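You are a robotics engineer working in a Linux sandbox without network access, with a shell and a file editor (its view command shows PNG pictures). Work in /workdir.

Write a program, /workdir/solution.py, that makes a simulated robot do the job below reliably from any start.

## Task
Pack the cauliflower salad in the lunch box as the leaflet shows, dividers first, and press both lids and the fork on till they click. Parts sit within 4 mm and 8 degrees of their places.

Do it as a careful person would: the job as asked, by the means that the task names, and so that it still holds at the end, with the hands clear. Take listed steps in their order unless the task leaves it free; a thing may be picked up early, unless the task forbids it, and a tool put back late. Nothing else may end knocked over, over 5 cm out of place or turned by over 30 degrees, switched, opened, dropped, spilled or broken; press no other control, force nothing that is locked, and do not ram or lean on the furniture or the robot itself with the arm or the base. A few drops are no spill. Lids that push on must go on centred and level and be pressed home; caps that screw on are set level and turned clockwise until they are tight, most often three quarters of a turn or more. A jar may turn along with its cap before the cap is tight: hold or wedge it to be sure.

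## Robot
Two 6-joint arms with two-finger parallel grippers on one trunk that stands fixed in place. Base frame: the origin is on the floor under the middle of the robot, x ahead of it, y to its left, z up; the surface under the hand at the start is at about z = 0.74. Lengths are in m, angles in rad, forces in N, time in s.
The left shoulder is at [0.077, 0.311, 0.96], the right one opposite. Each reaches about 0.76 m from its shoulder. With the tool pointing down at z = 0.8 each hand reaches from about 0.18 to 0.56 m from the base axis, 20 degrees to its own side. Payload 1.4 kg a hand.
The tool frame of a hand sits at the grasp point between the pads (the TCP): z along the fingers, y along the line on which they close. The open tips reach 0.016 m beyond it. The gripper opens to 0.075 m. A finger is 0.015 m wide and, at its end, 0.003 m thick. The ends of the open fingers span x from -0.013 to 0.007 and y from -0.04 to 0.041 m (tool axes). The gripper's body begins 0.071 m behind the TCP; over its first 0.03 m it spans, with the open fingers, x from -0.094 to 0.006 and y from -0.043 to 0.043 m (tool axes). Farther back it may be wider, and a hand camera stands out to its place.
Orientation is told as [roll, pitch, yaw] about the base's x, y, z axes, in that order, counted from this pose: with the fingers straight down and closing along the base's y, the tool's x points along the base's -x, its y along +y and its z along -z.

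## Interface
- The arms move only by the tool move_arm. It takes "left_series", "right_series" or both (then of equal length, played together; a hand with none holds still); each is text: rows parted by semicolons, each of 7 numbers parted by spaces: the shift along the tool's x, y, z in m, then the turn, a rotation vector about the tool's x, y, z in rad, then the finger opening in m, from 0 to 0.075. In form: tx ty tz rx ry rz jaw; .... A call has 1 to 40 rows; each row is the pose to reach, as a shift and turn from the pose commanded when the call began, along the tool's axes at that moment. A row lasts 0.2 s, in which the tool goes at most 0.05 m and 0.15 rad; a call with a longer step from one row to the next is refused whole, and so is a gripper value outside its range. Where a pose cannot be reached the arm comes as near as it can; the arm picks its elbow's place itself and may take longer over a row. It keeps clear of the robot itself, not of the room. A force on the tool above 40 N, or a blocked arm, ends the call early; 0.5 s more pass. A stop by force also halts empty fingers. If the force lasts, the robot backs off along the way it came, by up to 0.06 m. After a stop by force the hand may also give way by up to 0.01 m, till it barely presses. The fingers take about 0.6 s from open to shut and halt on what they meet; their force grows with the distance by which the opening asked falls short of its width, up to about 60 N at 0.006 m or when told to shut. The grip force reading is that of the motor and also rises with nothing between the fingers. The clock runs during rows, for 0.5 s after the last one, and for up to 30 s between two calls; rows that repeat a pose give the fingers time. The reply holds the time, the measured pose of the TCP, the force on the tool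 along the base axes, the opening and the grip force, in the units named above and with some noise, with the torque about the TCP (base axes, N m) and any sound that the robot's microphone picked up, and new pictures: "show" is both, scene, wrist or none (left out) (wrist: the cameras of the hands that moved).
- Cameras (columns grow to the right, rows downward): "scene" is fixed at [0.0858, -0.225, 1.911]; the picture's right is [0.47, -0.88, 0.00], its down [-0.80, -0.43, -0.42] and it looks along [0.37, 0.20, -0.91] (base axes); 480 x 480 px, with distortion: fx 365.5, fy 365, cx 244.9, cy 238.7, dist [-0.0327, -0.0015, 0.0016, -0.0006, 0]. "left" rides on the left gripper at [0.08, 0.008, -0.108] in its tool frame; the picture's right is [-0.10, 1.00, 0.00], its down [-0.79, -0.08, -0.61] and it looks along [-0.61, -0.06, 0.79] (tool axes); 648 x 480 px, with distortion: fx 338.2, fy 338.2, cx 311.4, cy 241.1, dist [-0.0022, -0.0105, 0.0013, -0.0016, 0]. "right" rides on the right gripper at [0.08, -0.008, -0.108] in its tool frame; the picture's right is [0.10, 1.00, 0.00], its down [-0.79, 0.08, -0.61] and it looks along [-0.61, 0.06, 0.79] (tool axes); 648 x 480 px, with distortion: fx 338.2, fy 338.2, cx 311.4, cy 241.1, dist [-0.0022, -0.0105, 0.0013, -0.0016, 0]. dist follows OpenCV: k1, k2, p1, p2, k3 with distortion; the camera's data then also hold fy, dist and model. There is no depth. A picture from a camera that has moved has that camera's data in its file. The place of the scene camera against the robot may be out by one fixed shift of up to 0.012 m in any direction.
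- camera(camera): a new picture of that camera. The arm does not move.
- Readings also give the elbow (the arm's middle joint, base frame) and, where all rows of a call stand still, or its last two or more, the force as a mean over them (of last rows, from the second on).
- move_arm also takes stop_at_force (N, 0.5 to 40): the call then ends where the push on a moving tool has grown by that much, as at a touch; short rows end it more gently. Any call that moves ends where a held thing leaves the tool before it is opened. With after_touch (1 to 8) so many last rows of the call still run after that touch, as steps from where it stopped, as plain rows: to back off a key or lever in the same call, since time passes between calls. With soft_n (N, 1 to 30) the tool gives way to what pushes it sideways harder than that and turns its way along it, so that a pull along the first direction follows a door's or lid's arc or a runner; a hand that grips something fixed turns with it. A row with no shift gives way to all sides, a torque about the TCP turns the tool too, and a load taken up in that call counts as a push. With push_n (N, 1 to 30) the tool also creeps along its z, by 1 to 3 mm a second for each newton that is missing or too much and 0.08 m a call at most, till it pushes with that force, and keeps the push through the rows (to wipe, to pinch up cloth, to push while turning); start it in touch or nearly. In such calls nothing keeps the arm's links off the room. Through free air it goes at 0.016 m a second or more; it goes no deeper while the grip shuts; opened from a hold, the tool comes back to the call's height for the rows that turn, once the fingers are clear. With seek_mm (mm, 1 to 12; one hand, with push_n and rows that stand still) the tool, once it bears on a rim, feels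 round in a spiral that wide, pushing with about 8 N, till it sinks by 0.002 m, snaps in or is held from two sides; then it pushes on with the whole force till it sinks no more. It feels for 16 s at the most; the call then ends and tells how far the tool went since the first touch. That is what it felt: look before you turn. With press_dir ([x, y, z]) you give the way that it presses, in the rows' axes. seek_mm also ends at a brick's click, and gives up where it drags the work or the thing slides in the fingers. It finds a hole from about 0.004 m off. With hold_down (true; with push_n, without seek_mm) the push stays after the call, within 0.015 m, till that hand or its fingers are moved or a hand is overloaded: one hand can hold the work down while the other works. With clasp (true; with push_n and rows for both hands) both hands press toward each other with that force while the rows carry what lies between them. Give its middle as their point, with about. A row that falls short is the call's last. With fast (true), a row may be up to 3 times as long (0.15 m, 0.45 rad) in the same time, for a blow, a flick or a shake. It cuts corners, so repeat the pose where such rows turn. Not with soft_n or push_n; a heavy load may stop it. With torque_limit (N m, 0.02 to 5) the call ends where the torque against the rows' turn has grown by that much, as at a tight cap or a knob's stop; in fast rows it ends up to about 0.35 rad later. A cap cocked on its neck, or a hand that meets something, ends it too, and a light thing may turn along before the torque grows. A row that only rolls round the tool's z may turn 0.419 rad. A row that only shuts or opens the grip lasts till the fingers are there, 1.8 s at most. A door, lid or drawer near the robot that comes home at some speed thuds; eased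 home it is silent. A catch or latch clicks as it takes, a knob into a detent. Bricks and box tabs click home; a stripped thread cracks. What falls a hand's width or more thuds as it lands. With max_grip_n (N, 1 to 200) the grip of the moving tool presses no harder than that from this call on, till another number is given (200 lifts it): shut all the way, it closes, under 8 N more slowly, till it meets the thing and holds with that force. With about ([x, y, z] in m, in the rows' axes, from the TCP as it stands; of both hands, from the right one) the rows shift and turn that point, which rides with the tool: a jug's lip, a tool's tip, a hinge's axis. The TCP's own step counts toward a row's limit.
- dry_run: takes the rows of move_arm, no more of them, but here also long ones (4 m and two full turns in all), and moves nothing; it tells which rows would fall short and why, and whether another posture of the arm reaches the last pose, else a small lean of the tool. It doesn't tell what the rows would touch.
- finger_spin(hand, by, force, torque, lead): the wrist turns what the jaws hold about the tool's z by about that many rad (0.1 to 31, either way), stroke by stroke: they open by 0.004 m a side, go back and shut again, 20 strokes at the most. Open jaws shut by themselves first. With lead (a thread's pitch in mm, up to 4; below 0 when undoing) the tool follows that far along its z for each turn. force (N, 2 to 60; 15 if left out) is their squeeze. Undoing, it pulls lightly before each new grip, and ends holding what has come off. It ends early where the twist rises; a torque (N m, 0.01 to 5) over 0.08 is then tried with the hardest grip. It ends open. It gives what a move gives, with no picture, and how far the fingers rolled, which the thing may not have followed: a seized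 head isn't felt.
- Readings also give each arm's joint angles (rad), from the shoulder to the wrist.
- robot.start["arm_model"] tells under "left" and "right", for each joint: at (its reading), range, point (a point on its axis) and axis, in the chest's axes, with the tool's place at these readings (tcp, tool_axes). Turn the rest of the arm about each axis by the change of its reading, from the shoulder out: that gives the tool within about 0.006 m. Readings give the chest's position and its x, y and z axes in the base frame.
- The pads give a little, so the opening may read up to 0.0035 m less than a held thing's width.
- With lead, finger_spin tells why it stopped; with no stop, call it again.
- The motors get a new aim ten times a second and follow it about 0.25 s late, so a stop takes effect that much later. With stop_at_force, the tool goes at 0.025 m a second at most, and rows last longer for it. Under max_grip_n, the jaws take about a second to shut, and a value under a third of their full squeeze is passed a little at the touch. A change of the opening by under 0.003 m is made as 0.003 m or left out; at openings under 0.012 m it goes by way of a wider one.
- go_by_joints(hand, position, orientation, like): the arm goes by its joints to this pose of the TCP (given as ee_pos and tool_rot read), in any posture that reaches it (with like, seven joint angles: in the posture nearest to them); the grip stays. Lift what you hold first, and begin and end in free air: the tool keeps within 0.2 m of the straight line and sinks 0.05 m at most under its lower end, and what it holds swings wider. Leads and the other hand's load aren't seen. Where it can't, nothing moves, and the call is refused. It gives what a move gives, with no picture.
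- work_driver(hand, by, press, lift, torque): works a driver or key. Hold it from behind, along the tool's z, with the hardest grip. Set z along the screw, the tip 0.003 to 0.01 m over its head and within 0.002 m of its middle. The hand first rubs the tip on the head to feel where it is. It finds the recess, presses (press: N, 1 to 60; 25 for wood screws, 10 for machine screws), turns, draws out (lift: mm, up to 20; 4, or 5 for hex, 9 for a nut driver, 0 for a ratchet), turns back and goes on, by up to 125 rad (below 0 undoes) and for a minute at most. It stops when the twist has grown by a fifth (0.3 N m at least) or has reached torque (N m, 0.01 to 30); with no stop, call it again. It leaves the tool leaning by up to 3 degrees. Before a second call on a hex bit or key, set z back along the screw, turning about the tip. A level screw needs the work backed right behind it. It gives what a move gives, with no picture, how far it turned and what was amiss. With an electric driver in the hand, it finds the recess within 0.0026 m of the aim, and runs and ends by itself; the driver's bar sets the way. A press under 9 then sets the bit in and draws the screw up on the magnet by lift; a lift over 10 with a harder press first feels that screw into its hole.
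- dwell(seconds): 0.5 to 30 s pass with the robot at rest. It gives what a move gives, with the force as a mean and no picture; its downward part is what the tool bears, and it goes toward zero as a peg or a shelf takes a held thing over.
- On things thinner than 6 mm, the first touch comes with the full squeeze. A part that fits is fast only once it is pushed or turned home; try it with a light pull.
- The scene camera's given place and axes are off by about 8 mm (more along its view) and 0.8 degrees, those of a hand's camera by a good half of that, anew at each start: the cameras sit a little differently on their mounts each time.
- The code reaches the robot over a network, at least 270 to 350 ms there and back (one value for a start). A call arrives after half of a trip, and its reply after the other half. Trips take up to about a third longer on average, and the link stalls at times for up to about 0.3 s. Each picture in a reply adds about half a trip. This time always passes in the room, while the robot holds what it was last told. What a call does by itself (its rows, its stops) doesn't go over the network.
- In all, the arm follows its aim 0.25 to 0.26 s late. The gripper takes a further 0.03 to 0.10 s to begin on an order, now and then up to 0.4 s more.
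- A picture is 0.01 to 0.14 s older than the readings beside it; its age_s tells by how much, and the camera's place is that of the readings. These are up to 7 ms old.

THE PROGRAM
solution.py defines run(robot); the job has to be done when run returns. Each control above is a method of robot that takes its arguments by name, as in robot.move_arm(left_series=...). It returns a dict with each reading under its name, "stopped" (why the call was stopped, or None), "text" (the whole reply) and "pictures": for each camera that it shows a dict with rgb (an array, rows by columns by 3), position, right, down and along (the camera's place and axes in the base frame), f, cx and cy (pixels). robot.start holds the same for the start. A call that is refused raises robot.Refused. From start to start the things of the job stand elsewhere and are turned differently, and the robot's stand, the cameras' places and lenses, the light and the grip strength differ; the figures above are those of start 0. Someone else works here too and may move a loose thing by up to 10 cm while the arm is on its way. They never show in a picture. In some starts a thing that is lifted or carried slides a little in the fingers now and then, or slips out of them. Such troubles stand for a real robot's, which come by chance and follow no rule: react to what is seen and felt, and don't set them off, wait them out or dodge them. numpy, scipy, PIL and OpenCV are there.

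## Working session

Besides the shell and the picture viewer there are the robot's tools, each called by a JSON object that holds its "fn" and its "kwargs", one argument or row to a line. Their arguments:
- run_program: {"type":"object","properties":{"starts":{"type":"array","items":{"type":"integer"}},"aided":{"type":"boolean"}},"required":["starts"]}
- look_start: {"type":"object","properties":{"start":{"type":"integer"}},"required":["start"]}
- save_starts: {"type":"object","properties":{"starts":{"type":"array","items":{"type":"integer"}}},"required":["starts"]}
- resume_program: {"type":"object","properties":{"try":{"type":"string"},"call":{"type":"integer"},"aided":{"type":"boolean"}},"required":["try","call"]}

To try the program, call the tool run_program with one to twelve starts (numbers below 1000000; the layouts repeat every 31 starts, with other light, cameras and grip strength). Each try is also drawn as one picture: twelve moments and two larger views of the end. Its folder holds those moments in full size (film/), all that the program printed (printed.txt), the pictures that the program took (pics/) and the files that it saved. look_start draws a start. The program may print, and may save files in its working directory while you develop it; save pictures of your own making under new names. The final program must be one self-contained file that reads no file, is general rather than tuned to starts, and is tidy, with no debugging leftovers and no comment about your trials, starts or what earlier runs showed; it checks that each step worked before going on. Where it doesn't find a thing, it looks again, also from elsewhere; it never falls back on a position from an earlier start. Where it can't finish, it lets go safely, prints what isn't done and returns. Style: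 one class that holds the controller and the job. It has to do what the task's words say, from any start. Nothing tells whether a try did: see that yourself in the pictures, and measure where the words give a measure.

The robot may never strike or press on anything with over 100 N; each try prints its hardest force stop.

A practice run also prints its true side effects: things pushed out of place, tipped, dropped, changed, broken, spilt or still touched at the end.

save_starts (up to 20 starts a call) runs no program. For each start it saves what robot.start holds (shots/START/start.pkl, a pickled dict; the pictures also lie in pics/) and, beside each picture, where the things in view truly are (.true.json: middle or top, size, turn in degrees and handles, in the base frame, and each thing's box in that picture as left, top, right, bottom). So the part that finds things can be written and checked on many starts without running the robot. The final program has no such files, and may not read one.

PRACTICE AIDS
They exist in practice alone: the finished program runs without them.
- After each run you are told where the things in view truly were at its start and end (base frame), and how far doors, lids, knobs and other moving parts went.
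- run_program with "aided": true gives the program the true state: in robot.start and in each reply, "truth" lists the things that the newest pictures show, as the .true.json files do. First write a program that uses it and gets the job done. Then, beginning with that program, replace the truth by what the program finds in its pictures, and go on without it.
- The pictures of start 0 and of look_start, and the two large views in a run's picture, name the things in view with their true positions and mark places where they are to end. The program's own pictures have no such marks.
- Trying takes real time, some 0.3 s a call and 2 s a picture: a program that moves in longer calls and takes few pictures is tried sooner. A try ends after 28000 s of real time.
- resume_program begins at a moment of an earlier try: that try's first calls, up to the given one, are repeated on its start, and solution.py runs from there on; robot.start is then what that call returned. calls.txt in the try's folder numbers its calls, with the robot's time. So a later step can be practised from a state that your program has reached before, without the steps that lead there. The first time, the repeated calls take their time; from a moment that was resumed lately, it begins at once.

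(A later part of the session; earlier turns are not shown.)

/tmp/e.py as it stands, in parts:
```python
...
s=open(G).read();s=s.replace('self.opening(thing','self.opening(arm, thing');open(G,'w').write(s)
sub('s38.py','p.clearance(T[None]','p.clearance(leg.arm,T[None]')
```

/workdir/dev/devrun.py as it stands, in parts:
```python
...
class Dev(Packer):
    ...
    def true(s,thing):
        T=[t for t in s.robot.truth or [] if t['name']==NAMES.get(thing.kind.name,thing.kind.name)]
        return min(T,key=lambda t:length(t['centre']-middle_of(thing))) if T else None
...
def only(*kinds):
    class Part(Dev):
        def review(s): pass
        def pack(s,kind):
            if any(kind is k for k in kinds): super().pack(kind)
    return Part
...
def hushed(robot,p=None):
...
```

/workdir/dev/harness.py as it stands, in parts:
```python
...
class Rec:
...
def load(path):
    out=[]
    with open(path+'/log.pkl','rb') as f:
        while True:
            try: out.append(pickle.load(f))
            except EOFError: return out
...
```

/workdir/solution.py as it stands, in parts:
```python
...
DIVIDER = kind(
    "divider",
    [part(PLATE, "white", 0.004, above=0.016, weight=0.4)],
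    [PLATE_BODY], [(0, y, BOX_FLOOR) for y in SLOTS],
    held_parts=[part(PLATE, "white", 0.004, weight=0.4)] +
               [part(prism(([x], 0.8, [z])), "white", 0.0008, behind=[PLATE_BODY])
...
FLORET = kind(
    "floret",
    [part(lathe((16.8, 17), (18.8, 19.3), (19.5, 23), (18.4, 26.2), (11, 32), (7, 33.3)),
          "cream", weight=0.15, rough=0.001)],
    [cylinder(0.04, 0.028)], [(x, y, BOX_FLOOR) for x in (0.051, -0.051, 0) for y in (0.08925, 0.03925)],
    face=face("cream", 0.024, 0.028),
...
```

View /workdir/runs/063_start30/film.png

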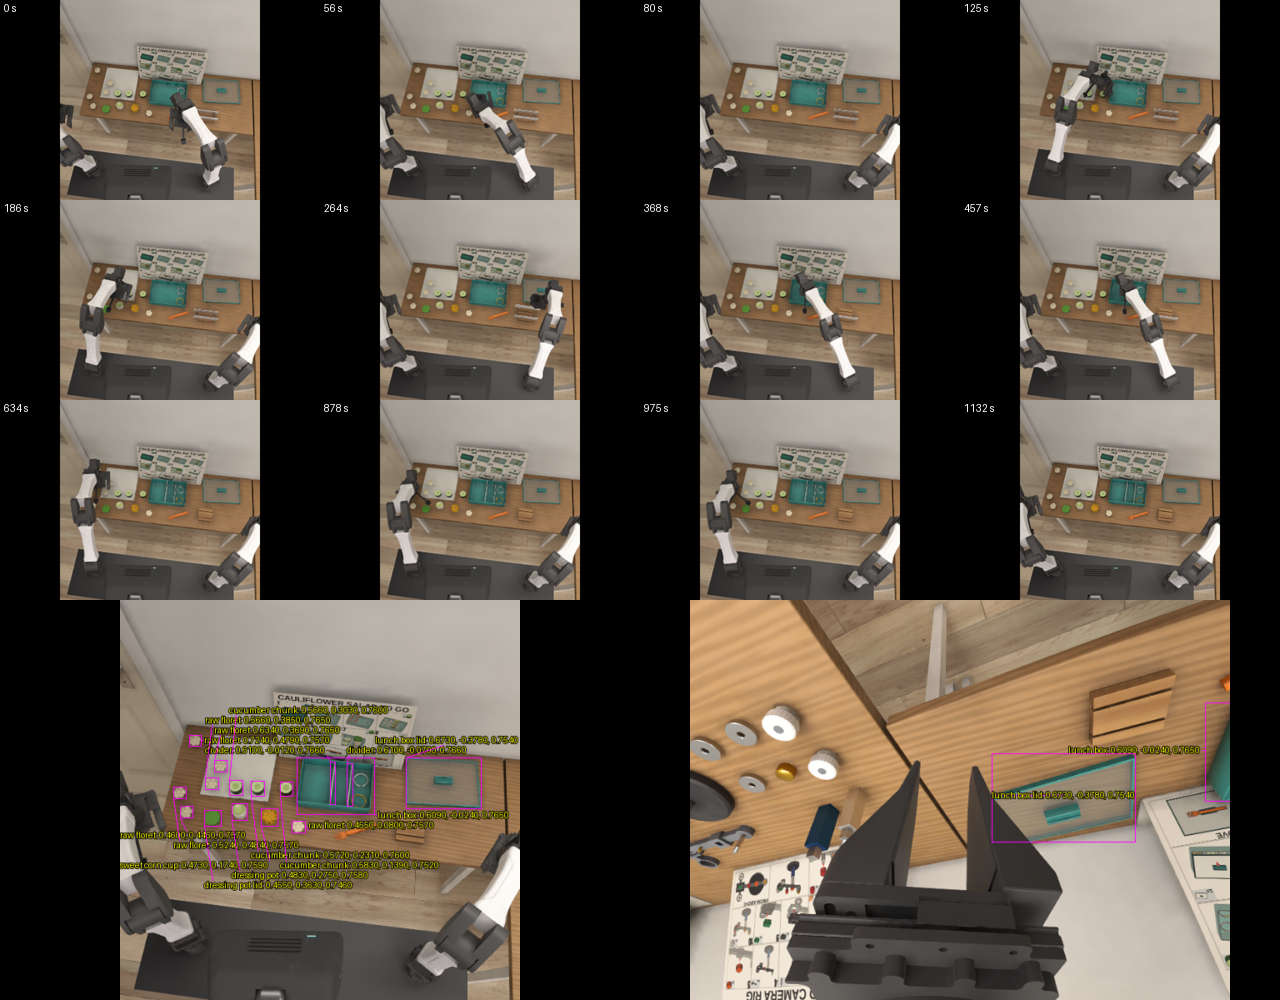

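```bash
cd /workdir/dev; cat src/d_ctrl.py; cat s87b.py | head -40
```

```text
class Packer:
    """Drives the two arms and does the job."""

    def __init__(self, robot):
        self.robot = robot
        self.arms = [self.new_arm(side, robot.start) for side in ("left", "right")]
        self.left, self.right = self.arms
        self.box = None
        self.board = None
        self.room = ROBOT_BODY
        self.things = []
        self.refuted = []
        self.shunned = []
        self.sightings = []
        self.clicked = False

    # ------------------------------------------------------------------------------ moving

    @staticmethod
    def new_arm(side, reply):
        q, picture = read_joints(side, reply), reply["pictures"][side]
        axes = Rotation.from_matrix(np.c_[picture["right"], picture["down"], picture["along"]]).as_matrix()
        return Record(side=side, q=q, aim=q.copy(), lag=FRICTION_LAG.copy(), jaw=OPEN, width=OPEN, force=np.zeros(3),
                      mount=inverse(forward(side, q)) @ frame(axes, picture["position"]),
                      errors=USUAL_ERRORS.copy(), tips=None, greys=[],
                      parked=False, held=None, grip=None, slipped=False)

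    def other(self, arm):
        return self.left if arm is self.right else self.right

    @staticmethod
    def tool(arm):
        return true_tool(arm.side, arm.errors, arm.q)

    @staticmethod
    def joints(arm, tools):
        """The joint readings at which the tool truly has these poses."""
        q = backward(arm.side, inverse(stand_error(arm.side, arm.errors)) @ tools)
        return q - joint_errors(arm.errors, q - arm.errors[:6])

    def reach(self, arm, tools):
        """How far each pose keeps the joints from their limits; negative where it is out of reach."""
        q = self.joints(arm, tools)
        room = np.minimum(q + FRICTION_LAG[0] - JOINT_LOW, JOINT_HIGH - q - FRICTION_LAG[1])
        return np.nan_to_num(room.min(-1), nan=-1.0) - 0.02

    def play(self, arm, aims, jaws, **options):
        """Sends commanded joint angles as rows and takes in the reply. Tells why it stopped, if it did."""
        rows, last = [], arm.aim
        for aim, jaw in zip(aims, np.broadcast_to(jaws, len(aims))):
            step = offset(forward(arm.side, aim), forward(arm.side, last))
            count = int(max(length(step[:3]) / 0.045, length(step[3:]) / 0.135)) + 1
            rows += [(last + (aim - last) * k / count, jaw) for k in range(1, count + 1)]
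            last = aim
        for first in range(0, len(rows), 40):
            batch = rows[first:first + 40]
            steps = inverse(forward(arm.side, arm.aim)) @ forward(arm.side, np.array([aim for aim, _ in batch]))
            numbers = np.c_[offset(steps, np.eye(4)), [jaw for _, jaw in batch]]
            series = "; ".join(" ".join(f"{n:.6f}" for n in row) for row in numbers)
            reply = self.robot.move_arm(**{arm.side + "_series": series}, **options)
            arm.aim, arm.jaw = batch[-1]
            self.take_in(arm, reply)
            if reply["stopped"]:        # a stop also makes the idle arm's measured pose its commanded one
                self.other(arm).aim = read_joints(self.other(arm).side, reply)
            if reply["stopped"] or "out of reach" in reply["text"]:
                self.hold_still(arm)
                return reply["stopped"] or "out of reach"
        return None

    def hold_still(self, arm):
        """After a call that fell short, makes the arm's present pose, or one a little higher, the commanded one."""
        for back in (0, 0.02, 0.06):
            arm.aim = np.clip(arm.motor - (0, back, 0, 0, 0, 0), JOINT_LOW + 0.01 + back, JOINT_HIGH - 0.01 - back)
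            pose = forward(arm.side, arm.aim)
            heading, lean, roll = angles_of(pose).tolist()
            try:
                self.robot.go_by_joints(hand=arm.side, position=pose[:3, 3].tolist(),
                                        orientation=[roll, -lean, heading])
                break
            except self.robot.Refused:
                arm.aim = arm.motor
        self.take_in(arm, self.robot.dwell(seconds=0.5))

    def take_in(self, arm, reply):
        arm.motor = read_joints(arm.side, reply)
        arm.q = np.clip(arm.q, arm.motor - BACKLASH, arm.motor + BACKLASH)
        arm.width = reply[arm.side + "_gripper_width"]
        arm.force = np.array(reply.get(arm.side + "_mean force", reply[arm.side + "_ft_force"]))
        sounds = [row for row in reply["text"].split("\n") if row.startswith("heard")]
        self.clicked |= any("click" in sound or "snap" in sound for sound in sounds)
        if arm.held:
            pose = arm.held.pose = self.tool(arm) @ inverse(arm.grip)
            if arm.width < 0.4 * arm.held.kind.width:
                landing = min(pose[2, 3], TABLE + BOX_SIZE[2] * self.in_box(pose[:3, 3]))
                arm.held.pose = level(*pose[:2, 3], landing, yaw_of(pose))
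                arm.held.sure, arm.held, arm.slipped = False, None, True

    def follow(self, arm, goals, **options):
        """Moves through joint angles, leading each joint by the lag that its friction causes."""
        aims, anchor, way, run = [], arm.q, np.zeros(6), np.zeros(6)
        lead = np.clip(arm.aim - arm.q, *(0.8 * arm.lag))
        for goal in goals:
            step = np.where(np.abs(goal - anchor) > 0.0006, goal - anchor, 0)
            run = np.where(step * way < 0, 0, run) + step
            way = np.where(step == 0, way, np.sign(step))
            wanted = np.where(way == 0, lead, np.where(way > 0, arm.lag[1], arm.lag[0]))
            if not aims and np.abs(wanted - lead).max() > 0.01:
                aims.append(anchor + 0.1 * lead + 0.9 * wanted)
            lead, anchor = wanted, anchor + step
            aims.append(anchor + lead)
        stopped = self.play(arm, aims + aims[-1:] * 2, arm.jaw, **options)
        if not stopped:
            arm.q = np.where(np.abs(run) > 0.015, arm.motor - way * BACKLASH, arm.q)
        return stopped

    def drive(self, arm, path, **options):
        return self.follow(arm, self.joints(arm, path), **options)

    def fine_step(self, arm, goal, lever):
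        """The best change of the joints toward a pose. A joint sticks and slips in a very small
        step, so each one either stays or makes a fair step, and the others make up for it."""
        full = np.nan_to_num(self.joints(arm, goal) - arm.q) * (self.reach(arm, goal) > -0.1)
        rows = jacobian(arm.side, arm.q + full / 2) * np.array([1, 1, 0.6, lever, lever, lever])[:, None]
        best, best_cost = np.zeros(6), length(rows @ full)
        for moving in grid(*[(0, 1)] * 6)[1:].astype(bool):
            step = np.zeros(6)
            step[moving] = np.linalg.lstsq(rows[:, moving], rows @ full, rcond=None)[0]
            scatter = np.where(np.abs(step) < 0.015, 0.003, 0.0015) * moving
            cost = np.hypot(length(rows @ (full - step)), np.linalg.norm(rows * scatter))
            if cost < best_cost and np.abs(step[moving]).min() > 0.004:
                best, best_cost = step, cost
        return best

    def creep(self, arm, goal, lever=0.07, free=True, **options):
        """A short, exact move at a steady pace; lever weighs turns against shifts. In free air it
        also learns the joints' lags. Tells whether anything was left to do; after a slip nothing is."""
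        step = self.fine_step(arm, goal, lever)
        if arm.slipped or not step.any():
            return False
        stopped = self.follow(arm, arm.q + paced(step), **options)
        if free and not stopped and not self.held_up(arm, goal):
            for joint in np.nonzero(step)[0]:
                way, gain = int(step[joint] > 0), 0.6 if abs(step[joint]) > 0.015 else 0.25
                arm.lag[way, joint] += gain * np.clip(arm.aim[joint] - arm.q[joint] - arm.lag[way, joint], -0.01, 0.01)
            arm.lag = FRICTION_LAG * np.clip(arm.lag / FRICTION_LAG, 0.4, 2.0)
        return True

    def swing(self, arm, rise):
        """Lifts or lowers the tool by the shoulder alone."""
        step = np.eye(6)[1] * rise / jacobian(arm.side, arm.q)[2, 1]
        self.follow(arm, arm.q + paced(step))

    def held_up(self, arm, goal):
        """Whether the tool has stayed higher above a pose than the joints' friction can explain."""
        return self.tool(arm)[2, 3] > goal[2, 3] + 0.009

    def settle(self, arm, goal, lever=0.07, free=True):
        """Creeps till the tool is as near to the pose as it gets. Tells whether it moved at all."""
        steps = 0
        while steps < 4 and self.creep(arm, goal, lever, free):
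            steps += 1
        return steps > 0

    def set_jaw(self, arm, jaw, **options):
        self.play(arm, [arm.aim] * 3, np.clip(jaw, 0, OPEN), **options)

    # ------------------------------------------------------------------------------ keeping clear

    def solids(self, skip, shape):
        return [block for thing in self.things if thing is not skip
                for block in carried(thing.pose, getattr(thing.kind, shape))]

    def obstacles(self, skip=None):
        box = [] if self.box is None else carried(self.box, BOX_WALLS + BOX_RIBS)
        return self.room + box + self.solids(skip, "bodies")

    def screens(self, skip=None):
        return self.room + carried(self.box, BOX_WALLS + BOX_RIBS + BOX_SOCKETS) + self.solids(skip, "screens")

    @staticmethod
    def clearance(arm, tools, points, blocks, most=0.05):
        """For each tool pose the least distance of the wrist and of these points of the hand from
        the table and the solids. What is far from the fingers is less surely placed."""
        motor = wrist_motor(arm.side, tools)
        world = np.concatenate([apply(tools, points), motor], -2)
        doubt = np.r_[0.004 * ramp(-points[:, 2], 0.03, 0.06), np.full(motor.shape[-2], 0.007)]
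        least = np.minimum(world[..., 2] - TABLE, nearest(world, blocks, most + 0.007))
        return np.minimum((least - doubt).min(-1), most)

    @staticmethod
    def bulk(arm):
        """Points on the hand and its load, in the tool frame."""
        points = hand_points(max(arm.width, 0.02))
        return np.vstack([points, apply(inverse(arm.grip), arm.held.kind.edges)]) if arm.held else points

    def stretch(self, arm, start, end):
        """Tool poses from start to end: on a line, or by the joints where that is out of reach
        and nothing can spill."""
        step, turn = (0.02, 0.07) if arm.held else (0.03, 0.09)
        path, (a, b) = line(start, end, step, turn), self.joints(arm, np.array([start, end]))
        may_tilt = not (arm.held and arm.held.kind.spills)
        if self.reach(arm, path).min() < -0.015 and np.isfinite(b - a).all() and may_tilt:
            share = eased(max(len(path) / 1.25, np.abs(b - a).max() / turn))
            return true_tool(arm.side, arm.errors, a + share * (b - a))
        return path

    def route(self, arm, goal, margin):
        """Tool poses to the goal that keep the hand and its load clear, by way of two corners if need be."""
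        start, points, blocks = self.tool(arm), self.bulk(arm), self.obstacles(arm.held)
        ends = np.array([start, goal])
        spare = self.clearance(arm, ends, points, blocks) - 0.002
        detours = [[]]
        for back, rise in sorted(grid([0, 0.04, 0.08, 0.13, 0.2], [0, 0.03, 0.07]), key=length)[1:]:
            top, front = max(start[2, 3], goal[2, 3]) + rise, max(start[0, 3], goal[0, 3]) - back
            corners = [frame(end[:3, :3], (min(end[0, 3], front), end[1, 3], top)) for end in (start, goal)]
            detours += [corners, corners[:1], corners[1:]]
        best, best_room = None, -np.inf
        for corners in detours:
            stops = [start] + corners + [goal]
            path = np.vstack([self.stretch(arm, a, b) for a, b in zip(stops, stops[1:])])
            jump = np.abs(np.diff(self.joints(arm, path), axis=0)).max(initial=0)
            if self.reach(arm, path).min() < -0.015 or jump > 0.35:
                continue
            room = self.clearance(arm, path, points, blocks, margin + 0.005)
            need = np.minimum(margin, (spare + 0.15 * length(path[:, None, :3, 3] - ends[:, :3, 3])).min(1))
            if (room >= need).all():
                return path
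            if (room >= np.minimum(need, need / 2)).all() and (room - need).min() > best_room:
                best, best_room = path, (room - need).min()
        return best

    def travel(self, arm, goal, margin=0.015):
        """Goes to a pose through free air, by way of the arm's own side if need be, and with the other
        arm out of the way. Tells whether it got there."""
        self.park(self.other(arm))
        path = self.route(arm, goal, margin)
        if path is None and not arm.parked:
            self.park(arm)
            path = self.route(arm, goal, margin)
        arm.parked = arm.slipped = False
        return path is not None and not self.drive(arm, path)

    def park(self, arm):
        """Takes the arm back to its side; a load stays level."""
        sign = 1 if arm is self.left else -1
        for _ in range(3):
            if not arm.parked:
                lean, roll = angles_of(self.tool(arm))[1:] if arm.held else (0.25, 0.0)
                path = self.route(arm, frame(attitude(sign * 0.5, lean, roll), (0.31, sign * 0.46, 0.98)), 0.03)
                if path is None:
                    self.rise(arm, 0.03)
                else:
                    arm.parked = not self.drive(arm, path)

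    @staticmethod
    def above(arm, tool, height, plumb=False):
        """Poses at these heights over a pose of the tool. Unless the way is to be plumb, empty fingers
        first slide in their own plane, past what is between them."""
        across = tool[:3, 1]
        slant = np.zeros(3) if arm.held or plumb else across * (1, 1, 0) * across[2] / (across[2] ** 2 - 1)
        return frame(pos=np.multiply.outer(height, UP) + np.multiply.outer(np.minimum(height, 0.025), slant)) @ tool

    def rise(self, arm, height=HOVER, plumb=False):
        """Lifts the tool: by the shoulder alone where the straight way out from among the things is out of reach."""
        start = self.tool(arm)
        path = self.above(arm, start, line(start, raised(start, height), step=0.008)[:, 2, 3] - start[2, 3], plumb)
        path = path[np.logical_and.accumulate(self.reach(arm, path) > -0.02)]
        if len(path):
            self.drive(arm, path)
        rest = min(start[2, 3] + height, TABLE + 0.17) - self.tool(arm)[2, 3]
        if rest > height / 2 > len(path) * 0.008:
            self.swing(arm, rest)

    # ------------------------------------------------------------------------------ looking

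    def look(self, arm):
        """A picture from the arm's camera, with its colours balanced on the gripper's grey."""
        picture = self.robot.camera(camera=arm.side)["pictures"][arm.side]
        view = Record(arm=arm, q=arm.q, pose=self.camera_pose(arm, arm.errors, arm.q), colours={},
                      image=picture["rgb"].astype(np.float32), centre=np.array([picture["cx"], picture["cy"]]),
                      focal=np.array([picture["f"], picture.get("fy", picture["f"])]),
                      dist=np.array(picture.get("dist", np.zeros(5))))
        gripper = gripper_mask(view, true_mount(arm.mount, arm.errors), arm.width)
        view.gripper = np.float32(cv2.dilate(gripper, disc(10 if arm.tips is None else 2)))
        if len(arm.greys) < 20:
            arm.greys.append(grey_of(view.image[cv2.erode(gripper, disc(20)) > 0]))
        gain = GRIPPER_GREY / np.mean(arm.greys, 0)
        view.ceiling = 255 * gain.min()
        view.image = np.float32(np.minimum(view.image * gain, view.ceiling))
        return view

    @staticmethod
    def camera_pose(arm, errors, q):
        return true_tool(arm.side, errors, q) @ true_mount(arm.mount, errors)

    def viewpoints(self, arm, target, ranges, margin, rolls=(0.0,), depression=0.33):
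        """Free tool poses from which the target shows in the part of the picture that the gripper leaves free."""
        bearing = np.arctan2(*(target - SHOULDER[arm.side])[1::-1])
        headings, leans = bearing + np.arange(-1.2, 1.21, 0.2), np.arange(-0.15, 0.8, 0.15)
        heading, lean, roll, far = grid(headings, leans, rolls, ranges).T
        mount = true_mount(arm.mount, arm.errors)
        aim = mount[:3, 3] + far[:, None] * (mount[:3, :3] @ unit(np.array([0, -depression, 1])))
        rot = attitude(heading, lean, roll)
        tools = frame(rot, target - np.einsum("nij,nj->ni", rot, aim))
        tools = tools[self.reach(arm, tools) > 0.03]
        return tools[self.clearance(arm, tools, hand_points(OPEN), self.obstacles(), margin + 0.01) > margin]

    def look_at(self, arm, target, far, lean, turn, margin=0.02):
        """Takes a picture of a place from about that far, with about that lean and turn of the hand."""
        tools = self.viewpoints(arm, target, far * np.array([1, 1.15, 1.35]), margin)
        heading = turn + 0.7 * np.arctan2(*(target - SHOULDER[arm.side])[1::-1])
        cost = [length((angles_of(tool)[:2] - (heading, lean)) * (0.5, 1))
                + 4 * abs(length((tool @ arm.mount)[:3, 3] - target) - far) for tool in tools]
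        for index in np.argsort(cost)[:6]:
            if self.travel(arm, tools[index], margin):
                return self.look(arm)
        return None

    # ------------------------------------------------------------------------------ calibration

    def find_box(self, view):
        """The box by this view alone. At first sight its rings have to show which way round it stands."""
        best = None
        for guess in box_guesses(view):
            for turn in (0, np.pi) if self.box is None else (np.pi * (self.box[0, 0] < 0),):
                found = self.fit_box(view, guess @ level(0, 0, 0, turn))
                rings = fit([view], found.pose, BOX_RINGS, [1e-4] * 6, (3,))
                if found.seen > 0.4 and found.share > (best.share if best else 0.75):
                    best = found if self.box is not None or rings.share > 0.7 and rings.visible > 12 else best
            if best and best.share > 0.87:
                break
        return best

    @staticmethod
    def fit_box(view, guess):
        spread = [0.02] * 3 + [0.07] * 3
        rough = fit([view], guess, [BOX_SHELL], spread, (60, 40, 25, 12, 6)).pose
        return fit([view], rough, [BOX_SHELL] + BOX_RINGS, spread, (5, 3, 3))

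    def add_sighting(self, view, found):
        """Keeps where a camera saw the box, weighted by the fit and by the play of the joints. One
        that disagrees with the others shows that the box was moved, or else is thrown away."""
        play = jacobian(view.arm.side, view.q, found.pose[:3, 3]) * 0.0014
        weight = np.linalg.cholesky(np.linalg.inv(2 * np.linalg.inv(found.information) + play @ play.T)).T
        stay = self.sightings[-1].stay if self.sightings else 0
        sighting = Record(view=view, box=inverse(view.pose) @ found.pose, weight=weight, stay=stay, guess=found.pose)
        before = [arm.errors for arm in self.arms], self.box
        self.sightings.append(sighting)
        for _ in self.sightings[-2:]:
            if self.solve_errors() < 6:
                return True
            (self.left.errors, self.right.errors), self.box = before
            sighting.stay += 1
        self.sightings.pop()
        return False

    def solve_errors(self):
        """Finds the arms' errors that agree with all sightings of the box, which may have been moved
        between stays, and with the fingertips' places in the pictures. Tells the last misfit."""
        size = len(USUAL_ERRORS)
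        firsts = {sighting.stay: sighting.guess for sighting in self.sightings}

        def misfits(x):
            out, stays = [], x[2 * size:].reshape(-1, 3)
            boxes = frame(about(2, stays[:, 2]), np.c_[stays[:, :2], np.full(len(stays), TABLE)])
            for arm, errors in zip(self.arms, x[:2 * size].reshape(2, -1)):
                own = [s for s in self.sightings if s.view.arm is arm]
                out.append((errors - USUAL_ERRORS) / ERROR_SPREAD)
                if own:
                    cameras = self.camera_pose(arm, errors, np.array([s.view.q for s in own]))
                    gaps = offset(cameras @ np.array([s.box for s in own]), boxes[[s.stay for s in own]])
                    for sighting, gap in zip(own, gaps):
                        sighting.misfit = sighting.weight @ gap
                        out.append(sighting.misfit)
                if arm.tips is not None:
                    tips = (FINGERTIP + (0, OPEN / 2, 0)) * np.array([[1, -1, 1], [1, 1, 1]])
                    pixels = lens(own[0].view, apply(inverse(true_mount(arm.mount, errors)), tips))
                    out.append((pixels - arm.tips).ravel() / 0.4)
            return np.concatenate(out)

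        start = np.r_[self.left.errors, self.right.errors, np.ravel([(*p[:2, 3], yaw_of(p)) for p in firsts.values()])]
        result = least_squares(misfits, start, loss="soft_l1", f_scale=3, x_scale=0.01, ftol=1e-4, max_nfev=25)
        self.left.errors, self.right.errors = result.x[:2 * size].reshape(2, -1)
        self.box = level(*result.x[-3:-1], TABLE, result.x[-1])
        for sighting in self.sightings:
            sighting.view.pose = self.camera_pose(sighting.view.arm, sighting.view.arm.errors, sighting.view.q)
        return np.abs(self.sightings[-1].misfit).max()

    def calibrate(self, arm, count=12):
        """Looks at the box from postures that differ as much as they can."""
        visited, views = [], []
        for _ in range(count + 6):
            margin = 0.06 if len(views) < 2 else 0.03
            tools = self.viewpoints(arm, self.box[:3, 3] + 0.025 * UP, (0.23, 0.27, 0.32), margin,
                                    (-0.45, -0.2, 0, 0.2, 0.45))
            q = self.joints(arm, tools)
            spread = length(q[:, None] - np.array(visited)).min(1) if views else -length(q - np.median(q, 0))
            if visited and not views:
                spread[length(q[:, None] - np.array(visited)).min(1) < 0.3] = -np.inf
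            visited.append(q[spread.argmax()])
            if not self.travel(arm, tools[spread.argmax()], margin):
                continue
            view = self.look(arm)
            found = self.fit_box(view, self.box)
            if found.share < 0.75 or found.seen < 0.4:
                found = self.find_box(view)
            if found and self.add_sighting(view, found):
                views.append(view)
            if len(views) == count:
                break
        arm.tips = fingertip_pixels(views)
        self.solve_errors()

    def locate_box(self):
        """First sight of the box, and a cautious guess at the leaflet behind it."""
        for y, lean in grid((-0.06, 0.06, -0.2), (0.3, 0.5, 0.12)):
            self.travel(self.right, frame(attitude(0.2, lean), (0.37, y, 1.0)))
            view = self.look(self.right)
            found = self.find_box(view)
            if found and self.add_sighting(view, found):
                (x, y), self.sightings = self.box[:2, 3], []
                self.room = ROBOT_BODY + [solid(frame(about(1, 0.15), (x + 0.15, y, TABLE)), (0.1, 2.0, 0.6)),
                                          solid(shift(x, y, TABLE), (1.0, 2.0, 0.05))]
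                return
        raise RuntimeError("the lunch box was not found")
from devrun import *
class R: 
    n=0;truth=None
def load_ck(run,n):
    s=Dev.__new__(Dev);s.__dict__.update(pickle.load(open('/workdir/runs/%s/ck%d.pkl'%(run,n),'rb')));s.robot=R()
    for t in s.things: t.kind=[k for k in STEPS if k.name==t.kind.name][0]
    return s
```

```bash
cd /workdir; ls runs/063_start30 runs/063_start339; ls runs/063_start339/pics | wc -l; tail -5 runs/063_start339/calls.txt; ls runs/060_start25 | head -30
```

```text
runs/063_start30:
calls.txt
film
film.png
pics
printed.txt
solution.py

runs/063_start339:
calls.txt
film
film.png
pics
printed.txt
solution.py
348
518 1337.0 s move_arm
519 1337.3 s camera
520 1341.5 s move_arm
521 1341.9 s camera
522 1347.2 s move_arm
calls.txt
ck72.pkl
ck79.pkl
film.png
log.pkl
printed.txt
solution.py
views.pkl
```

{"fn": "save_starts", "kwargs": {
  "starts": [30]
}}

```text
shots/30: start.pkl, pics/000_scene.true.json, pics/000_right.true.json, pics/000_left.true.json
```

```bash
cd /workdir/dev; cat > s200.py <<'E'
from s135 import *
import time,json
T=json.load(open('../shots/30/pics/000_scene.true.json'))
T=T if isinstance(T,list) else T.get('things',T)
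for t in T: print(t['name'],t.get('centre'),t.get('turn',t.get('yaw')),t.get('tilt'))
import glob
for f in sorted(glob.glob('../shots/*/pics/000_scene.true.json'),key=lambda f:int(f.split('/')[2])):
    T=json.load(open(f));T=T if isinstance(T,list) else T.get('things',T)
    b=[t for t in T if t['name']=='lunch box']
    print(f.split('/')[2],[(t['centre'],t.get('turn',t.get('yaw'))) for t in b],end='; ')
E
OMP_NUM_THREADS=1 python s200.py; sed -n 1,140p src/a_base.py
```

```text
lunch box [0.603, -0.028, 0.765] -90.0 0
divider [0.463, -0.278, 0.767] -91.0 0
divider [0.507, -0.278, 0.767] -91.0 0
raw floret [0.455, 0.08, 0.757] -133.0 0
raw floret [0.46, 0.446, 0.757] 170.0 0
raw floret [0.724, 0.479, 0.757] 180.0 0
raw floret [0.634, 0.369, 0.765] -82.0 0
raw floret [0.524, 0.484, 0.757] 104.0 0
raw floret [0.566, 0.385, 0.765] -135.0 0
cucumber chunk [0.572, 0.231, 0.76] -90.0 0
cucumber chunk [0.583, 0.139, 0.752] -115.0 0
cucumber chunk [0.566, 0.303, 0.76] -159.0 0
sweet corn cup [0.473, 0.174, 0.759] -131.0 0
dressing pot [0.483, 0.275, 0.758] -79.0 0
dressing pot lid [0.455, 0.363, 0.746] -88.0 0
lunch box lid [0.673, -0.378, 0.754] -86.0 0
0 [([0.498, -0.164, 0.765], -95.0)]; 1 [([0.491, 0.037, 0.765], -94.0)]; 2 [([0.503, 0.022, 0.765], -90.0)]; 3 [([0.439, -0.107, 0.765], -96.0)]; 4 [([0.419, -0.054, 0.765], -87.0)]; 5 [([0.445, -0.113, 0.765], -89.0)]; 6 [([0.503, -0.028, 0.765], -90.0)]; 7 [([0.553, 0.072, 0.765], -90.0)]; 8 [([0.456, -0.045, 0.765], -78.0)]; 9 [([0.444, -0.075, 0.765], -92.0)]; 10 [([0.49, -0.019, 0.765], -93.0)]; 11 [([0.386, 0.027, 0.765], -94.0)]; 12 [([0.503, 0.072, 0.765], -90.0)]; 13 [([0.404, -0.027, 0.765], -89.0)]; 14 [([0.536, -0.075, 0.765], -81.0)]; 15 [([0.503, -0.128, 0.765], -90.0)]; 16 [([0.583, -0.034, 0.765], -87.0)]; 17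 [([0.504, -0.026, 0.765], -90.0)]; 18 [([0.455, -0.105, 0.765], -92.0)]; 19 [([0.448, -0.156, 0.765], -88.0)]; 20 [([0.49, -0.089, 0.765], -90.0)]; 21 [([0.435, -0.06, 0.765], -85.0)]; 22 [([0.504, -0.106, 0.765], -90.0)]; 23 [([0.453, -0.078, 0.765], -90.0)]; 24 [([0.432, -0.121, 0.765], -89.0)]; 25 [([0.497, -0.033, 0.765], -95.0)]; 26 [([0.403, 0.022, 0.765], -90.0)]; 27 [([0.503, -0.128, 0.765], -90.0)]; 28 [([0.502, 0.064, 0.765], -92.0)]; 29 [([0.394, 0.036, 0.765], -90.0)]; 30 [([0.603, -0.028, 0.765], -90.0)]; """Packs the cauliflower salad into the lunch box as the leaflet shows.

The arms are soft and their readings are off, so the program first calibrates each arm and hand
camera on the lunch box. It then finds every part in the hand cameras' pictures, plans grips that
are clear of the surroundings, and checks each step by picture, by feel or by its click.

Lengths are in m and angles in rad. A pose is a 4 x 4 matrix; the origin of a thing is the middle
of its underside. The box's x axis points to its far wall, its y axis away from the cup rings.
"""
from types import SimpleNamespace as Record

import cv2
import numpy as np
from scipy.optimize import least_squares
from scipy.spatial.transform import Rotation

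TABLE = 0.74
UP = np.array([0.0, 0.0, 1.0])
OPEN = 0.075
RELAY = 1.5         # the planner's cost of setting a thing down on its way
HOVER = 0.07        # from this far above a grip the hand takes its last look


# ---------------------------------------------------------------------------------- geometry

def frame(rot=np.eye(3), pos=(0.0, 0.0, 0.0)):
    """Poses from rotations and positions, which may both be stacked."""
    shape = np.broadcast_shapes(np.shape(rot)[:-2], np.shape(pos)[:-1])
    pose = np.zeros(shape + (4, 4))
    pose[..., :3, :3], pose[..., :3, 3], pose[..., 3, 3] = rot, pos, 1.0
    return pose


def about(axis, angle):
    """Rotations about the x (0), y (1) or z (2) axis."""
    i, j = (axis + 1) % 3, (axis + 2) % 3
    rot = np.zeros(np.shape(angle) + (3, 3))
    rot[..., axis, axis] = 1.0
    rot[..., i, i] = rot[..., j, j] = np.cos(angle)
    rot[..., j, i], rot[..., i, j] = np.sin(angle), -np.sin(angle)
    return rot


def level(x, y, z, yaw=0.0):
    return frame(about(2, yaw), (x, y, z))


def shift(x=0.0, y=0.0, z=0.0):
    return frame(pos=(x, y, z))


def raised(pose, height):
    return shift(z=height) @ pose


def inverse(pose):
    return np.linalg.inv(pose)


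def apply(pose, points):
    return points @ np.swapaxes(pose[..., :3, :3], -1, -2) + pose[..., None, :3, 3]


def moved(pose, step):
    """The pose shifted by step[:3] and turned about its own origin by the vector step[3:]."""
    return frame(Rotation.from_rotvec(step[3:]).as_matrix() @ pose[:3, :3], pose[:3, 3] + step[:3])


def offset(pose, origin):
    """The step that takes origin to pose: the inverse of moved."""
    turn = Rotation.from_matrix(pose[..., :3, :3] @ np.swapaxes(origin[..., :3, :3], -1, -2))
    return np.concatenate([pose[..., :3, 3] - origin[..., :3, 3], turn.as_rotvec()], -1)


def length(vectors):
    return np.linalg.norm(vectors, axis=-1)


def unit(vectors):
    return vectors / (length(vectors)[..., None] + 1e-12)


def yaw_of(pose):
    return np.arctan2(pose[1, 0], pose[0, 0])


def tilt_of(pose):
    return np.arccos(np.clip(pose[2, 2], -1, 1))


def grid(*axes):
    """All combinations of the values, one to a row."""
    return np.stack(np.meshgrid(*axes, indexing="ij"), -1).reshape(-1, len(axes)).astype(float)


FINGERS_DOWN = np.diag([-1.0, 1.0, -1.0])


def attitude(heading, lean, roll=0.0):
    """Rotation of the tool; with a lean the fingers point forward along the heading."""
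    return about(2, heading) @ about(1, -lean) @ about(0, roll) @ FINGERS_DOWN


def angles_of(tool):
    """Heading, lean and roll of a tool pose."""
    return Rotation.from_matrix(tool[:3, :3] @ FINGERS_DOWN).as_euler("ZYX") * (1, -1, 1)


def eased(steps):
    """The shares of a way of so many full steps, from a gentle start to a gentle end."""
    count = int(1.25 * steps) + 1
    speed = np.minimum(np.minimum(np.arange(count), np.arange(count)[::-1]) + 0.7, 1 + count / 6)
    return np.cumsum(speed)[:, None] / speed.sum()


def paced(step):
    """The stages of a change of the joints at a slow and even pace."""
    count = int(np.abs(step).max() / 0.014) + 1
    return step * np.arange(1, count + 1)[:, None] / count


def line(start, end, step=0.02, turn=0.08):
    """Tool poses from start (left out) to end. A change of heading alone keeps a load level."""
    a, b = angles_of(start), angles_of(end)
    way = end[:3, 3] - start[:3, 3]
    share = eased(max(length(way) / step, length(b - a) / turn))
    return frame(attitude(*(a + share * (b - a)).T), start[:3, 3] + share * way)


def solid(pose, size, corner=0.0):
    """An obstacle on this pose: a block, or an upright cylinder if the corners have a radius."""
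    half = np.array(size) / 2
    return Record(pose=pose @ shift(z=half[2]), half=half, corner=corner)


def carried(pose, blocks):
    """Solids that are given in the frame of a pose, in the base frame."""
    return [Record(pose=pose @ block.pose, half=block.half, corner=block.corner) for block in blocks]
```

```bash
cd /workdir/dev; sed -n 140,314p src/a_base.py
```

```text
def thickened(blocks, point):
    """The solids with each thin wall made thick on the side away from a point, so that a finger
    there cannot seem to reach through it."""
    grown = []
    for block in blocks:
        more = 0.007 * (block.half < 0.002) * (1, 1, 0)
        away = np.sign((block.pose[:3, 3] - point) @ block.pose[:3, :3])
        grown.append(Record(pose=block.pose @ frame(pos=more * away), half=block.half + more, corner=block.corner))
    return grown


def distance(points, block):
    """Signed distance of points from a solid."""
    gap = np.abs((points - block.pose[:3, 3]) @ block.pose[:3, :3]) - block.half
    x, y, z = gap[..., 0] + block.corner, gap[..., 1] + block.corner, gap[..., 2]
    side = np.hypot(np.maximum(x, 0), np.maximum(y, 0)) + np.minimum(np.maximum(x, y), 0) - block.corner
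    return np.hypot(np.maximum(side, 0), np.maximum(z, 0)) + np.minimum(np.maximum(side, z), 0)


def nearest(points, blocks, most):
    """The distance of points from the nearest of the solids, as far as it is less than most."""
    least = np.full(points.shape[:-1], float(most))
    low, high = points.reshape(-1, 3).min(0, initial=9), points.reshape(-1, 3).max(0, initial=-9)
    for block in blocks:
        middle, extent = block.pose[:3, 3], np.abs(block.pose[:3, :3]) @ block.half + most
        if (middle + extent > low).all() and (middle - extent < high).all():
            near = np.abs(points[..., 2] - middle[2]) < extent[2]
            near &= np.abs(points[..., 1] - middle[1]) < extent[1]
            near &= np.abs(points[..., 0] - middle[0]) < extent[0]
            least[near] = np.minimum(least[near], distance(points[near], block))
    return least


def blocked(eye, points, block):
    """Whether the solid lies on the line of sight to each point, and not merely right at the point."""
    start = (eye - block.pose[:3, 3]) @ block.pose[:3, :3]
    way = (points - eye) @ block.pose[:3, :3] + 1e-12
    a, b = (-block.half - start) / way, (block.half - 0.001 * UP - start) / way
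    enter, leave = np.minimum(a, b).max(-1), np.maximum(a, b).min(-1)
    if block.corner:
        pace = length(way[:, :2])
        closest = -(way[:, :2] @ start[:2]) / pace ** 2
        miss = length(start[:2] + closest[:, None] * way[:, :2])
        chord = np.sqrt(np.maximum(block.corner ** 2 - miss ** 2, 0)) / pace
        enter, leave = np.maximum(enter, closest - chord), np.minimum(leave, closest + chord)
    return (enter < leave) & (enter > 0) & (enter < 1 - 0.004 / length(way))


# ---------------------------------------------------------------------------------- the arm

SHOULDER = {"left": np.array([0.06, 0.3, 0.96]), "right": np.array([0.06, -0.3, 0.96])}
UPPER_ARM, FOREARM, WRIST = 0.264, np.array([0.245, 0.0, 0.06]), 0.074
TCP_IN_WRIST = np.array([0.1663, 0.0, -0.044])
TOOL_IN_WRIST = np.array([[0.0, 0.0, 1.0], [0.0, 1.0, 0.0], [-1.0, 0.0, 0.0]])
LINKS = ((2, (0, 0, 0)), (1, (0.02, 0, 0)), (1, (0, 0, UPPER_ARM)), (1, FOREARM), (2, (WRIST, 0, 0)), (0, (0, 0, 0)))
JOINT_LOW = np.array([-2.58, -1.535, -1.03, -1.535, -1.535, -2.059])
JOINT_HIGH = np.array([2.58, 2.059, 1.48, 1.535, 1.535, 2.059])
MIDDLE = np.array([0.0, 0.24, 0.2, 1.13, 0.0, 0.0])
BACKLASH = np.radians([0.155, 0.07, 0.0, 0.08, 0.13, 0.08])
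# How far a joint's command must lead it before it moves down (first row) or up.
FRICTION_LAG = np.array([[-9, -35, -19, -21, -18, -15], [9, 25, 13, 21, 18, 15]]) / 1000
JOINT_STIFFNESS = np.array([80.0, 80.0, 80.0, 10.0, 10.0, 10.0])


def chain(side, q):
    """Tool pose, points on the joints' axes and those axes, for (stacked) joint angles."""
    rot, pos, points, axes = np.eye(3), SHOULDER[side] + 0 * q[..., :3], [], []
    for joint, (axis, link) in enumerate(LINKS):
        pos = pos + rot @ np.array(link)
        rot = rot @ about(axis, q[..., joint])
        points.append(pos)
        axes.append(rot[..., axis])
    return frame(rot @ TOOL_IN_WRIST, pos + rot @ TCP_IN_WRIST), np.stack(points, -2), np.stack(axes, -2)


def forward(side, q):
    return chain(side, q)[0]


def jacobian(side, q, point=None):
    """Motion of a point that rides with the tool (the TCP if none is given) per joint."""
    tool, points, axes = chain(side, q)
    return np.vstack([np.cross(axes, (tool[:3, 3] if point is None else point) - points).T, axes.T])


def backward(side, tool):
    """Joint angles for (stacked) tool poses; NaN where the arm is too short."""
    rot = tool[..., :3, :3] @ TOOL_IN_WRIST.T
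    wrist = tool[..., :3, 3] - rot @ TCP_IN_WRIST - SHOULDER[side]
    swing = np.arctan2(wrist[..., 1], wrist[..., 0])
    rot = about(2, -swing) @ rot
    pitch = np.arctan2(-rot[..., 2, 0], rot[..., 0, 0])
    x = length(wrist[..., :2]) - 0.02 - WRIST * np.cos(pitch)
    z = wrist[..., 2] + WRIST * np.sin(pitch)
    fore = length(FOREARM)
    cosine = (x * x + z * z - UPPER_ARM ** 2 - fore ** 2) / (2 * UPPER_ARM * fore)
    bend = np.arccos(np.where(np.abs(cosine) < 1, cosine, np.nan))
    lift = np.arctan2(x, z) - np.arctan2(fore * np.sin(bend), UPPER_ARM + fore * np.cos(bend))
    elbow = bend - np.arctan2(FOREARM[0], FOREARM[2])
    return np.stack([swing, lift, elbow, pitch - lift - elbow, np.arcsin(np.clip(rot[..., 1, 0], -1, 1)),
                     np.arctan2(-rot[..., 1, 2], rot[..., 1, 1])], -1)


def read_joints(side, reply):
    """Joint angles from a reply, sharpened by the more finely told pose of the tool."""
    a, sign = reply[side + "_joint angles"], 1 if side == "right" else -1
    q = np.array([sign * a[0], a[1], a[3] - np.pi / 2, a[4], sign * (np.pi / 2 - a[5]), sign * a[6]])
    roll, pitch, yaw = reply[side + "_tool_rot"]
    told = frame(attitude(yaw, -pitch, roll), reply[side + "_ee_pos"])
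    weight = np.repeat([10.0, 1.7], 3)
    rows = np.vstack([jacobian(side, q) * weight[:, None], np.eye(6)])
    return q + np.linalg.lstsq(rows, np.r_[offset(told, forward(side, q)) * weight, np.zeros(6)], rcond=None)[0]


def joint_errors(errors, q):
    """True less read joint angles: zero offsets, and sag under the weight of the links."""
    fore = np.cos(q[..., 1] + q[..., 2] - 0.24)
    hand = np.cos(q[..., 1] + q[..., 2] + q[..., 3])
    load = np.zeros(np.shape(q))
    load[..., 3] = 1.35 * hand
    load[..., 2] = load[..., 3] + 5.1 * fore
    load[..., 1] = load[..., 2] + 8.2 * np.sin(q[..., 1])
    return errors[:6] + np.r_[0, errors[17:20], 0, 0] * load


def stand_error(side, errors):
    """The shift and tilt of the arm's foot, given that the TCP is read about right in a middle posture."""
    foot = shift(*SHOULDER[side])
    drift = forward(side, MIDDLE + joint_errors(errors, MIDDLE))[:3, 3] - forward(side, MIDDLE)[:3, 3]
    return moved(foot, np.r_[errors[6:9] - drift, errors[9:11], 0]) @ inverse(foot)


def true_tool(side, errors, q):
    return stand_error(side, errors) @ forward(side, q + joint_errors(errors, q))


def true_mount(mount, errors):
    return moved(mount, errors[11:17])


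# Errors of an arm: 6 joint zeros, shift (3) and tilt (2) of its foot, camera mount (6), sag (3).
USUAL_ERRORS = np.r_[np.zeros(17), 0.0008, 0.0, 0.009]
ERROR_SPREAD = np.r_[0.015, 0.015, 0.015, 0.04, 0.04, 0.06, [0.003] * 3, [0.01] * 2,
                     [0.006] * 3, [0.008] * 3, 0.001, 0.001, 0.004]
FINGERTIP = np.array([0.0065, 0.0015, 0.015])       # the corner that the camera sees, from the pad


def wrist_motor(side, tools):
    """Points on the motor that stands out from the wrist, away from the robot, for (stacked) tool poses."""
    wrist = apply(tools, -TCP_IN_WRIST[None] @ TOOL_IN_WRIST)
    across = unit(np.cross(UP, wrist - SHOULDER[side]))
    axis = unit(np.cross(tools[..., None, :3, 2], across))
    along, around = grid([0.055, 0.091], np.arange(8) * np.pi / 4).T[..., None]
    return wrist + along * axis + 0.031 * (np.cos(around) * across + np.sin(around) * np.cross(axis, across))


def finger(jaw, z):
    """The four corners of a finger's cross-section at each z of the tool frame, in mm."""
    back = np.interp(-z, [-16, 7, 27, 37, 49], [-5, -26, -43, -58, -90])
    thick = np.interp(-z, [-16, 10, 19, 31, 50], [3, 7.5, 11, 16, 25])
    return np.stack([np.c_[x, 500 * jaw + y, z] for x in (0 * z + 7, back) for y in (0 * z, thick)], 1)


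def hand_points(jaw):
    """Points on the edges of the fingers, and on the gripper, wrist and camera, in the tool frame."""
    edges = finger(jaw, np.r_[np.arange(16, -50, -3.5), -56]).reshape(-1, 3)
    around = np.linspace(0, 2 * np.pi, 10, endpoint=False)
    rest = [grid([-94, 6], np.linspace(-1, 1, 9) * max(43, 500 * jaw + 15), [-56, -86]),
            grid(np.linspace(-80, -8, 6), [-43, 43], [-56, -86]),
            (80, 0, -108) + grid([-22, 0, 22], [-26, 0, 26], [-1, 25]) @ about(1, -0.66) * (1, 1, -1)]
    rest += [np.c_[-44 + r * np.cos(around), r * np.sin(around), 0 * around + h]
             for r, h in ((30, -125), (42, -170), (48, -240))]
    return np.vstack([edges, edges * (1, -1, 1)] + rest) / 1000
```

```bash
cd /workdir/dev; cat > sol_two.py <<'E'
import sys; sys.path.insert(0,'/workdir/dev')
from devrun import *
class Two(only(DIVIDER,FLORET)):
    none=0
    def plan(s,thing,place):
        r=super().plan(thing,place);s.none+=r is None
        if s.none>3: raise RuntimeError('no plans')
        return r
def run(robot): hushed(robot,Two(Rec(robot)))
E
cp sol_two.py ../solution.py; df -h /workdir | tail -1
```

```text
/dev/vda        252G  5.6G   76G   7% /
```

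{"fn": "run_program", "kwargs": {
  "starts": [30,339],
  "aided": true
}}

```text
start 30: the program ran to its end; ended at 491 s after 178 calls; force stops 0; side effects: none; picture: runs/065_start30/film.png
truly, at the start (base frame, m): lunch box middle [0.603, -0.028, 0.765], turned -90.0 degrees; divider middle [0.463, -0.278, 0.767], turned -91.0 degrees; divider middle [0.507, -0.278, 0.767], turned -91.0 degrees; raw floret middle [0.455, 0.08, 0.757], turned -133.0 degrees; raw floret middle [0.46, 0.446, 0.757], turned 170.0 degrees; raw floret middle [0.724, 0.479, 0.757], turned 180.0 degrees; raw floret middle [0.634, 0.369, 0.765], turned -82.0 degrees; raw floret middle [0.524, 0.484, 0.757], turned 104.0 degrees; raw floret middle [0.566, 0.385, 0.765], turned -135.0 degrees; cucumber chunk middle [0.572, 0.231, 0.76], turned -90.0 degrees; cucumber chunk middle [0.583, 0.139, 0.752], turned -115.0 degrees; cucumber chunk middle [0.566, 0.303, 0.76], turned -159.0 degrees; sweet corn cup middle [0.473, 0.174, 0.759], turned -131.0 degrees; dressing pot middle [0.483, 0.275, 0.758], turned -79.0 degrees; dressing pot lid middle [0.455, 0.363, 0.746], turned -88.0 degrees; lunch box lid middle [0.673, -0.378, 0.754], turned -86.0 degrees
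truly, at the end (base frame, m): lunch box middle [0.605, -0.028, 0.765], turned -90.0 degrees; divider middle [0.605, -0.073, 0.766], turned -180.0 degrees; divider middle [0.605, -0.016, 0.766], turned -180.0 degrees; raw floret middle [0.455, 0.08, 0.757], turned -133.0 degrees; raw floret middle [0.46, 0.446, 0.757], turned 170.0 degrees; raw floret middle [0.724, 0.479, 0.757], turned 180.0 degrees; raw floret middle [0.634, 0.369, 0.765], turned -82.0 degrees; raw floret middle [0.524, 0.484, 0.757], turned 104.0 degrees; raw floret middle [0.566, 0.385, 0.765], turned -135.0 degrees; cucumber chunk middle [0.572, 0.231, 0.76], turned -90.0 degrees; cucumber chunk middle [0.583, 0.139, 0.752], turned -115.0 degrees; cucumber chunk middle [0.566, 0.303, 0.76], turned -159.0 degrees; sweet corn cup middle [0.473, 0.174, 0.759], turned -131.0 degrees; dressing pot middle [0.483, 0.275, 0.758], turned -79.0 degrees; dressing pot lid middle [0.455, 0.363, 0.746], turned -88.0 degrees; lunch box lid middle [0.673, -0.378, 0.754], turned -86.0 degrees
{'NO PLAN': 4, 'SURVEY': 1, 'STUDY': 6}
Stopped: no plans
Not done: floret, cucumber chunk, corn cup, dressing pot, dressing pot lid, lunch box lid, fork
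178 END 324 48

start 339: the program ran to its end; ended at 1086 s after 407 calls; force stops 0; side effects: none; picture: runs/065_start339/film.png
truly, at the start (base frame, m): lunch box middle [0.394, 0.036, 0.765], turned -90.0 degrees; divider middle [0.278, -0.219, 0.767], turned -95.0 degrees; divider middle [0.322, -0.223, 0.767], turned -95.0 degrees; raw floret middle [0.257, 0.405, 0.757], turned -15.0 degrees; raw floret middle [0.402, 0.346, 0.765], turned 83.0 degrees; raw floret middle [0.524, 0.433, 0.765], turned 4.0 degrees; raw floret middle [0.435, 0.276, 0.765], turned 136.0 degrees; raw floret middle [0.277, 0.255, 0.757], turned 77.0 degrees; raw floret middle [0.578, 0.304, 0.759], turned 172.0 degrees; cucumber chunk middle [0.538, 0.531, 0.752], turned -60.0 degrees; cucumber chunk middle [0.284, 0.489, 0.752], turned 52.0 degrees; cucumber chunk middle [0.359, 0.275, 0.76], turned -41.0 degrees; sweet corn cup middle [0.238, 0.146, 0.759], turned -174.0 degrees; dressing pot middle [0.343, 0.205, 0.758], turned -1.0 degrees; dressing pot lid middle [0.37, 0.527, 0.746], turned -137.0 degrees; lunch box lid middle [0.466, -0.339, 0.754], turned -83.0 degrees
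truly, at the end (base frame, m): lunch box middle [0.392, 0.038, 0.765], turned -90.0 degrees; divider middle [0.393, -0.008, 0.766], turned -180.0 degrees; divider middle [0.393, 0.049, 0.766], turned -180.0 degrees; raw floret middle [0.39, 0.128, 0.761], turned -180.0 degrees; raw floret middle [0.338, 0.127, 0.761], turned 35.0 degrees; raw floret middle [0.392, 0.076, 0.761], turned -40.0 degrees; raw floret middle [0.443, 0.128, 0.761], turned -59.0 degrees; raw floret middle [0.44, 0.078, 0.761], turned -75.0 degrees; raw floret middle [0.343, 0.078, 0.761], turned 162.0 degrees; cucumber chunk middle [0.538, 0.531, 0.752], turned -60.0 degrees; cucumber chunk middle [0.284, 0.489, 0.752], turned 52.0 degrees; cucumber chunk middle [0.359, 0.275, 0.76], turned -41.0 degrees; sweet corn cup middle [0.243, 0.239, 0.759], turned -171.0 degrees; dressing pot middle [0.343, 0.205, 0.758], turned -1.0 degrees; dressing pot lid middle [0.37, 0.527, 0.746], turned -137.0 degrees; lunch box lid middle [0.466, -0.339, 0.754], turned -83.0 degrees
{'SURVEY': 1, 'STUDY': 5}
406 DONE floret
Not done: cucumber chunk, corn cup, dressing pot, dressing pot lid, lunch box lid, fork
407 END 711 87
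```

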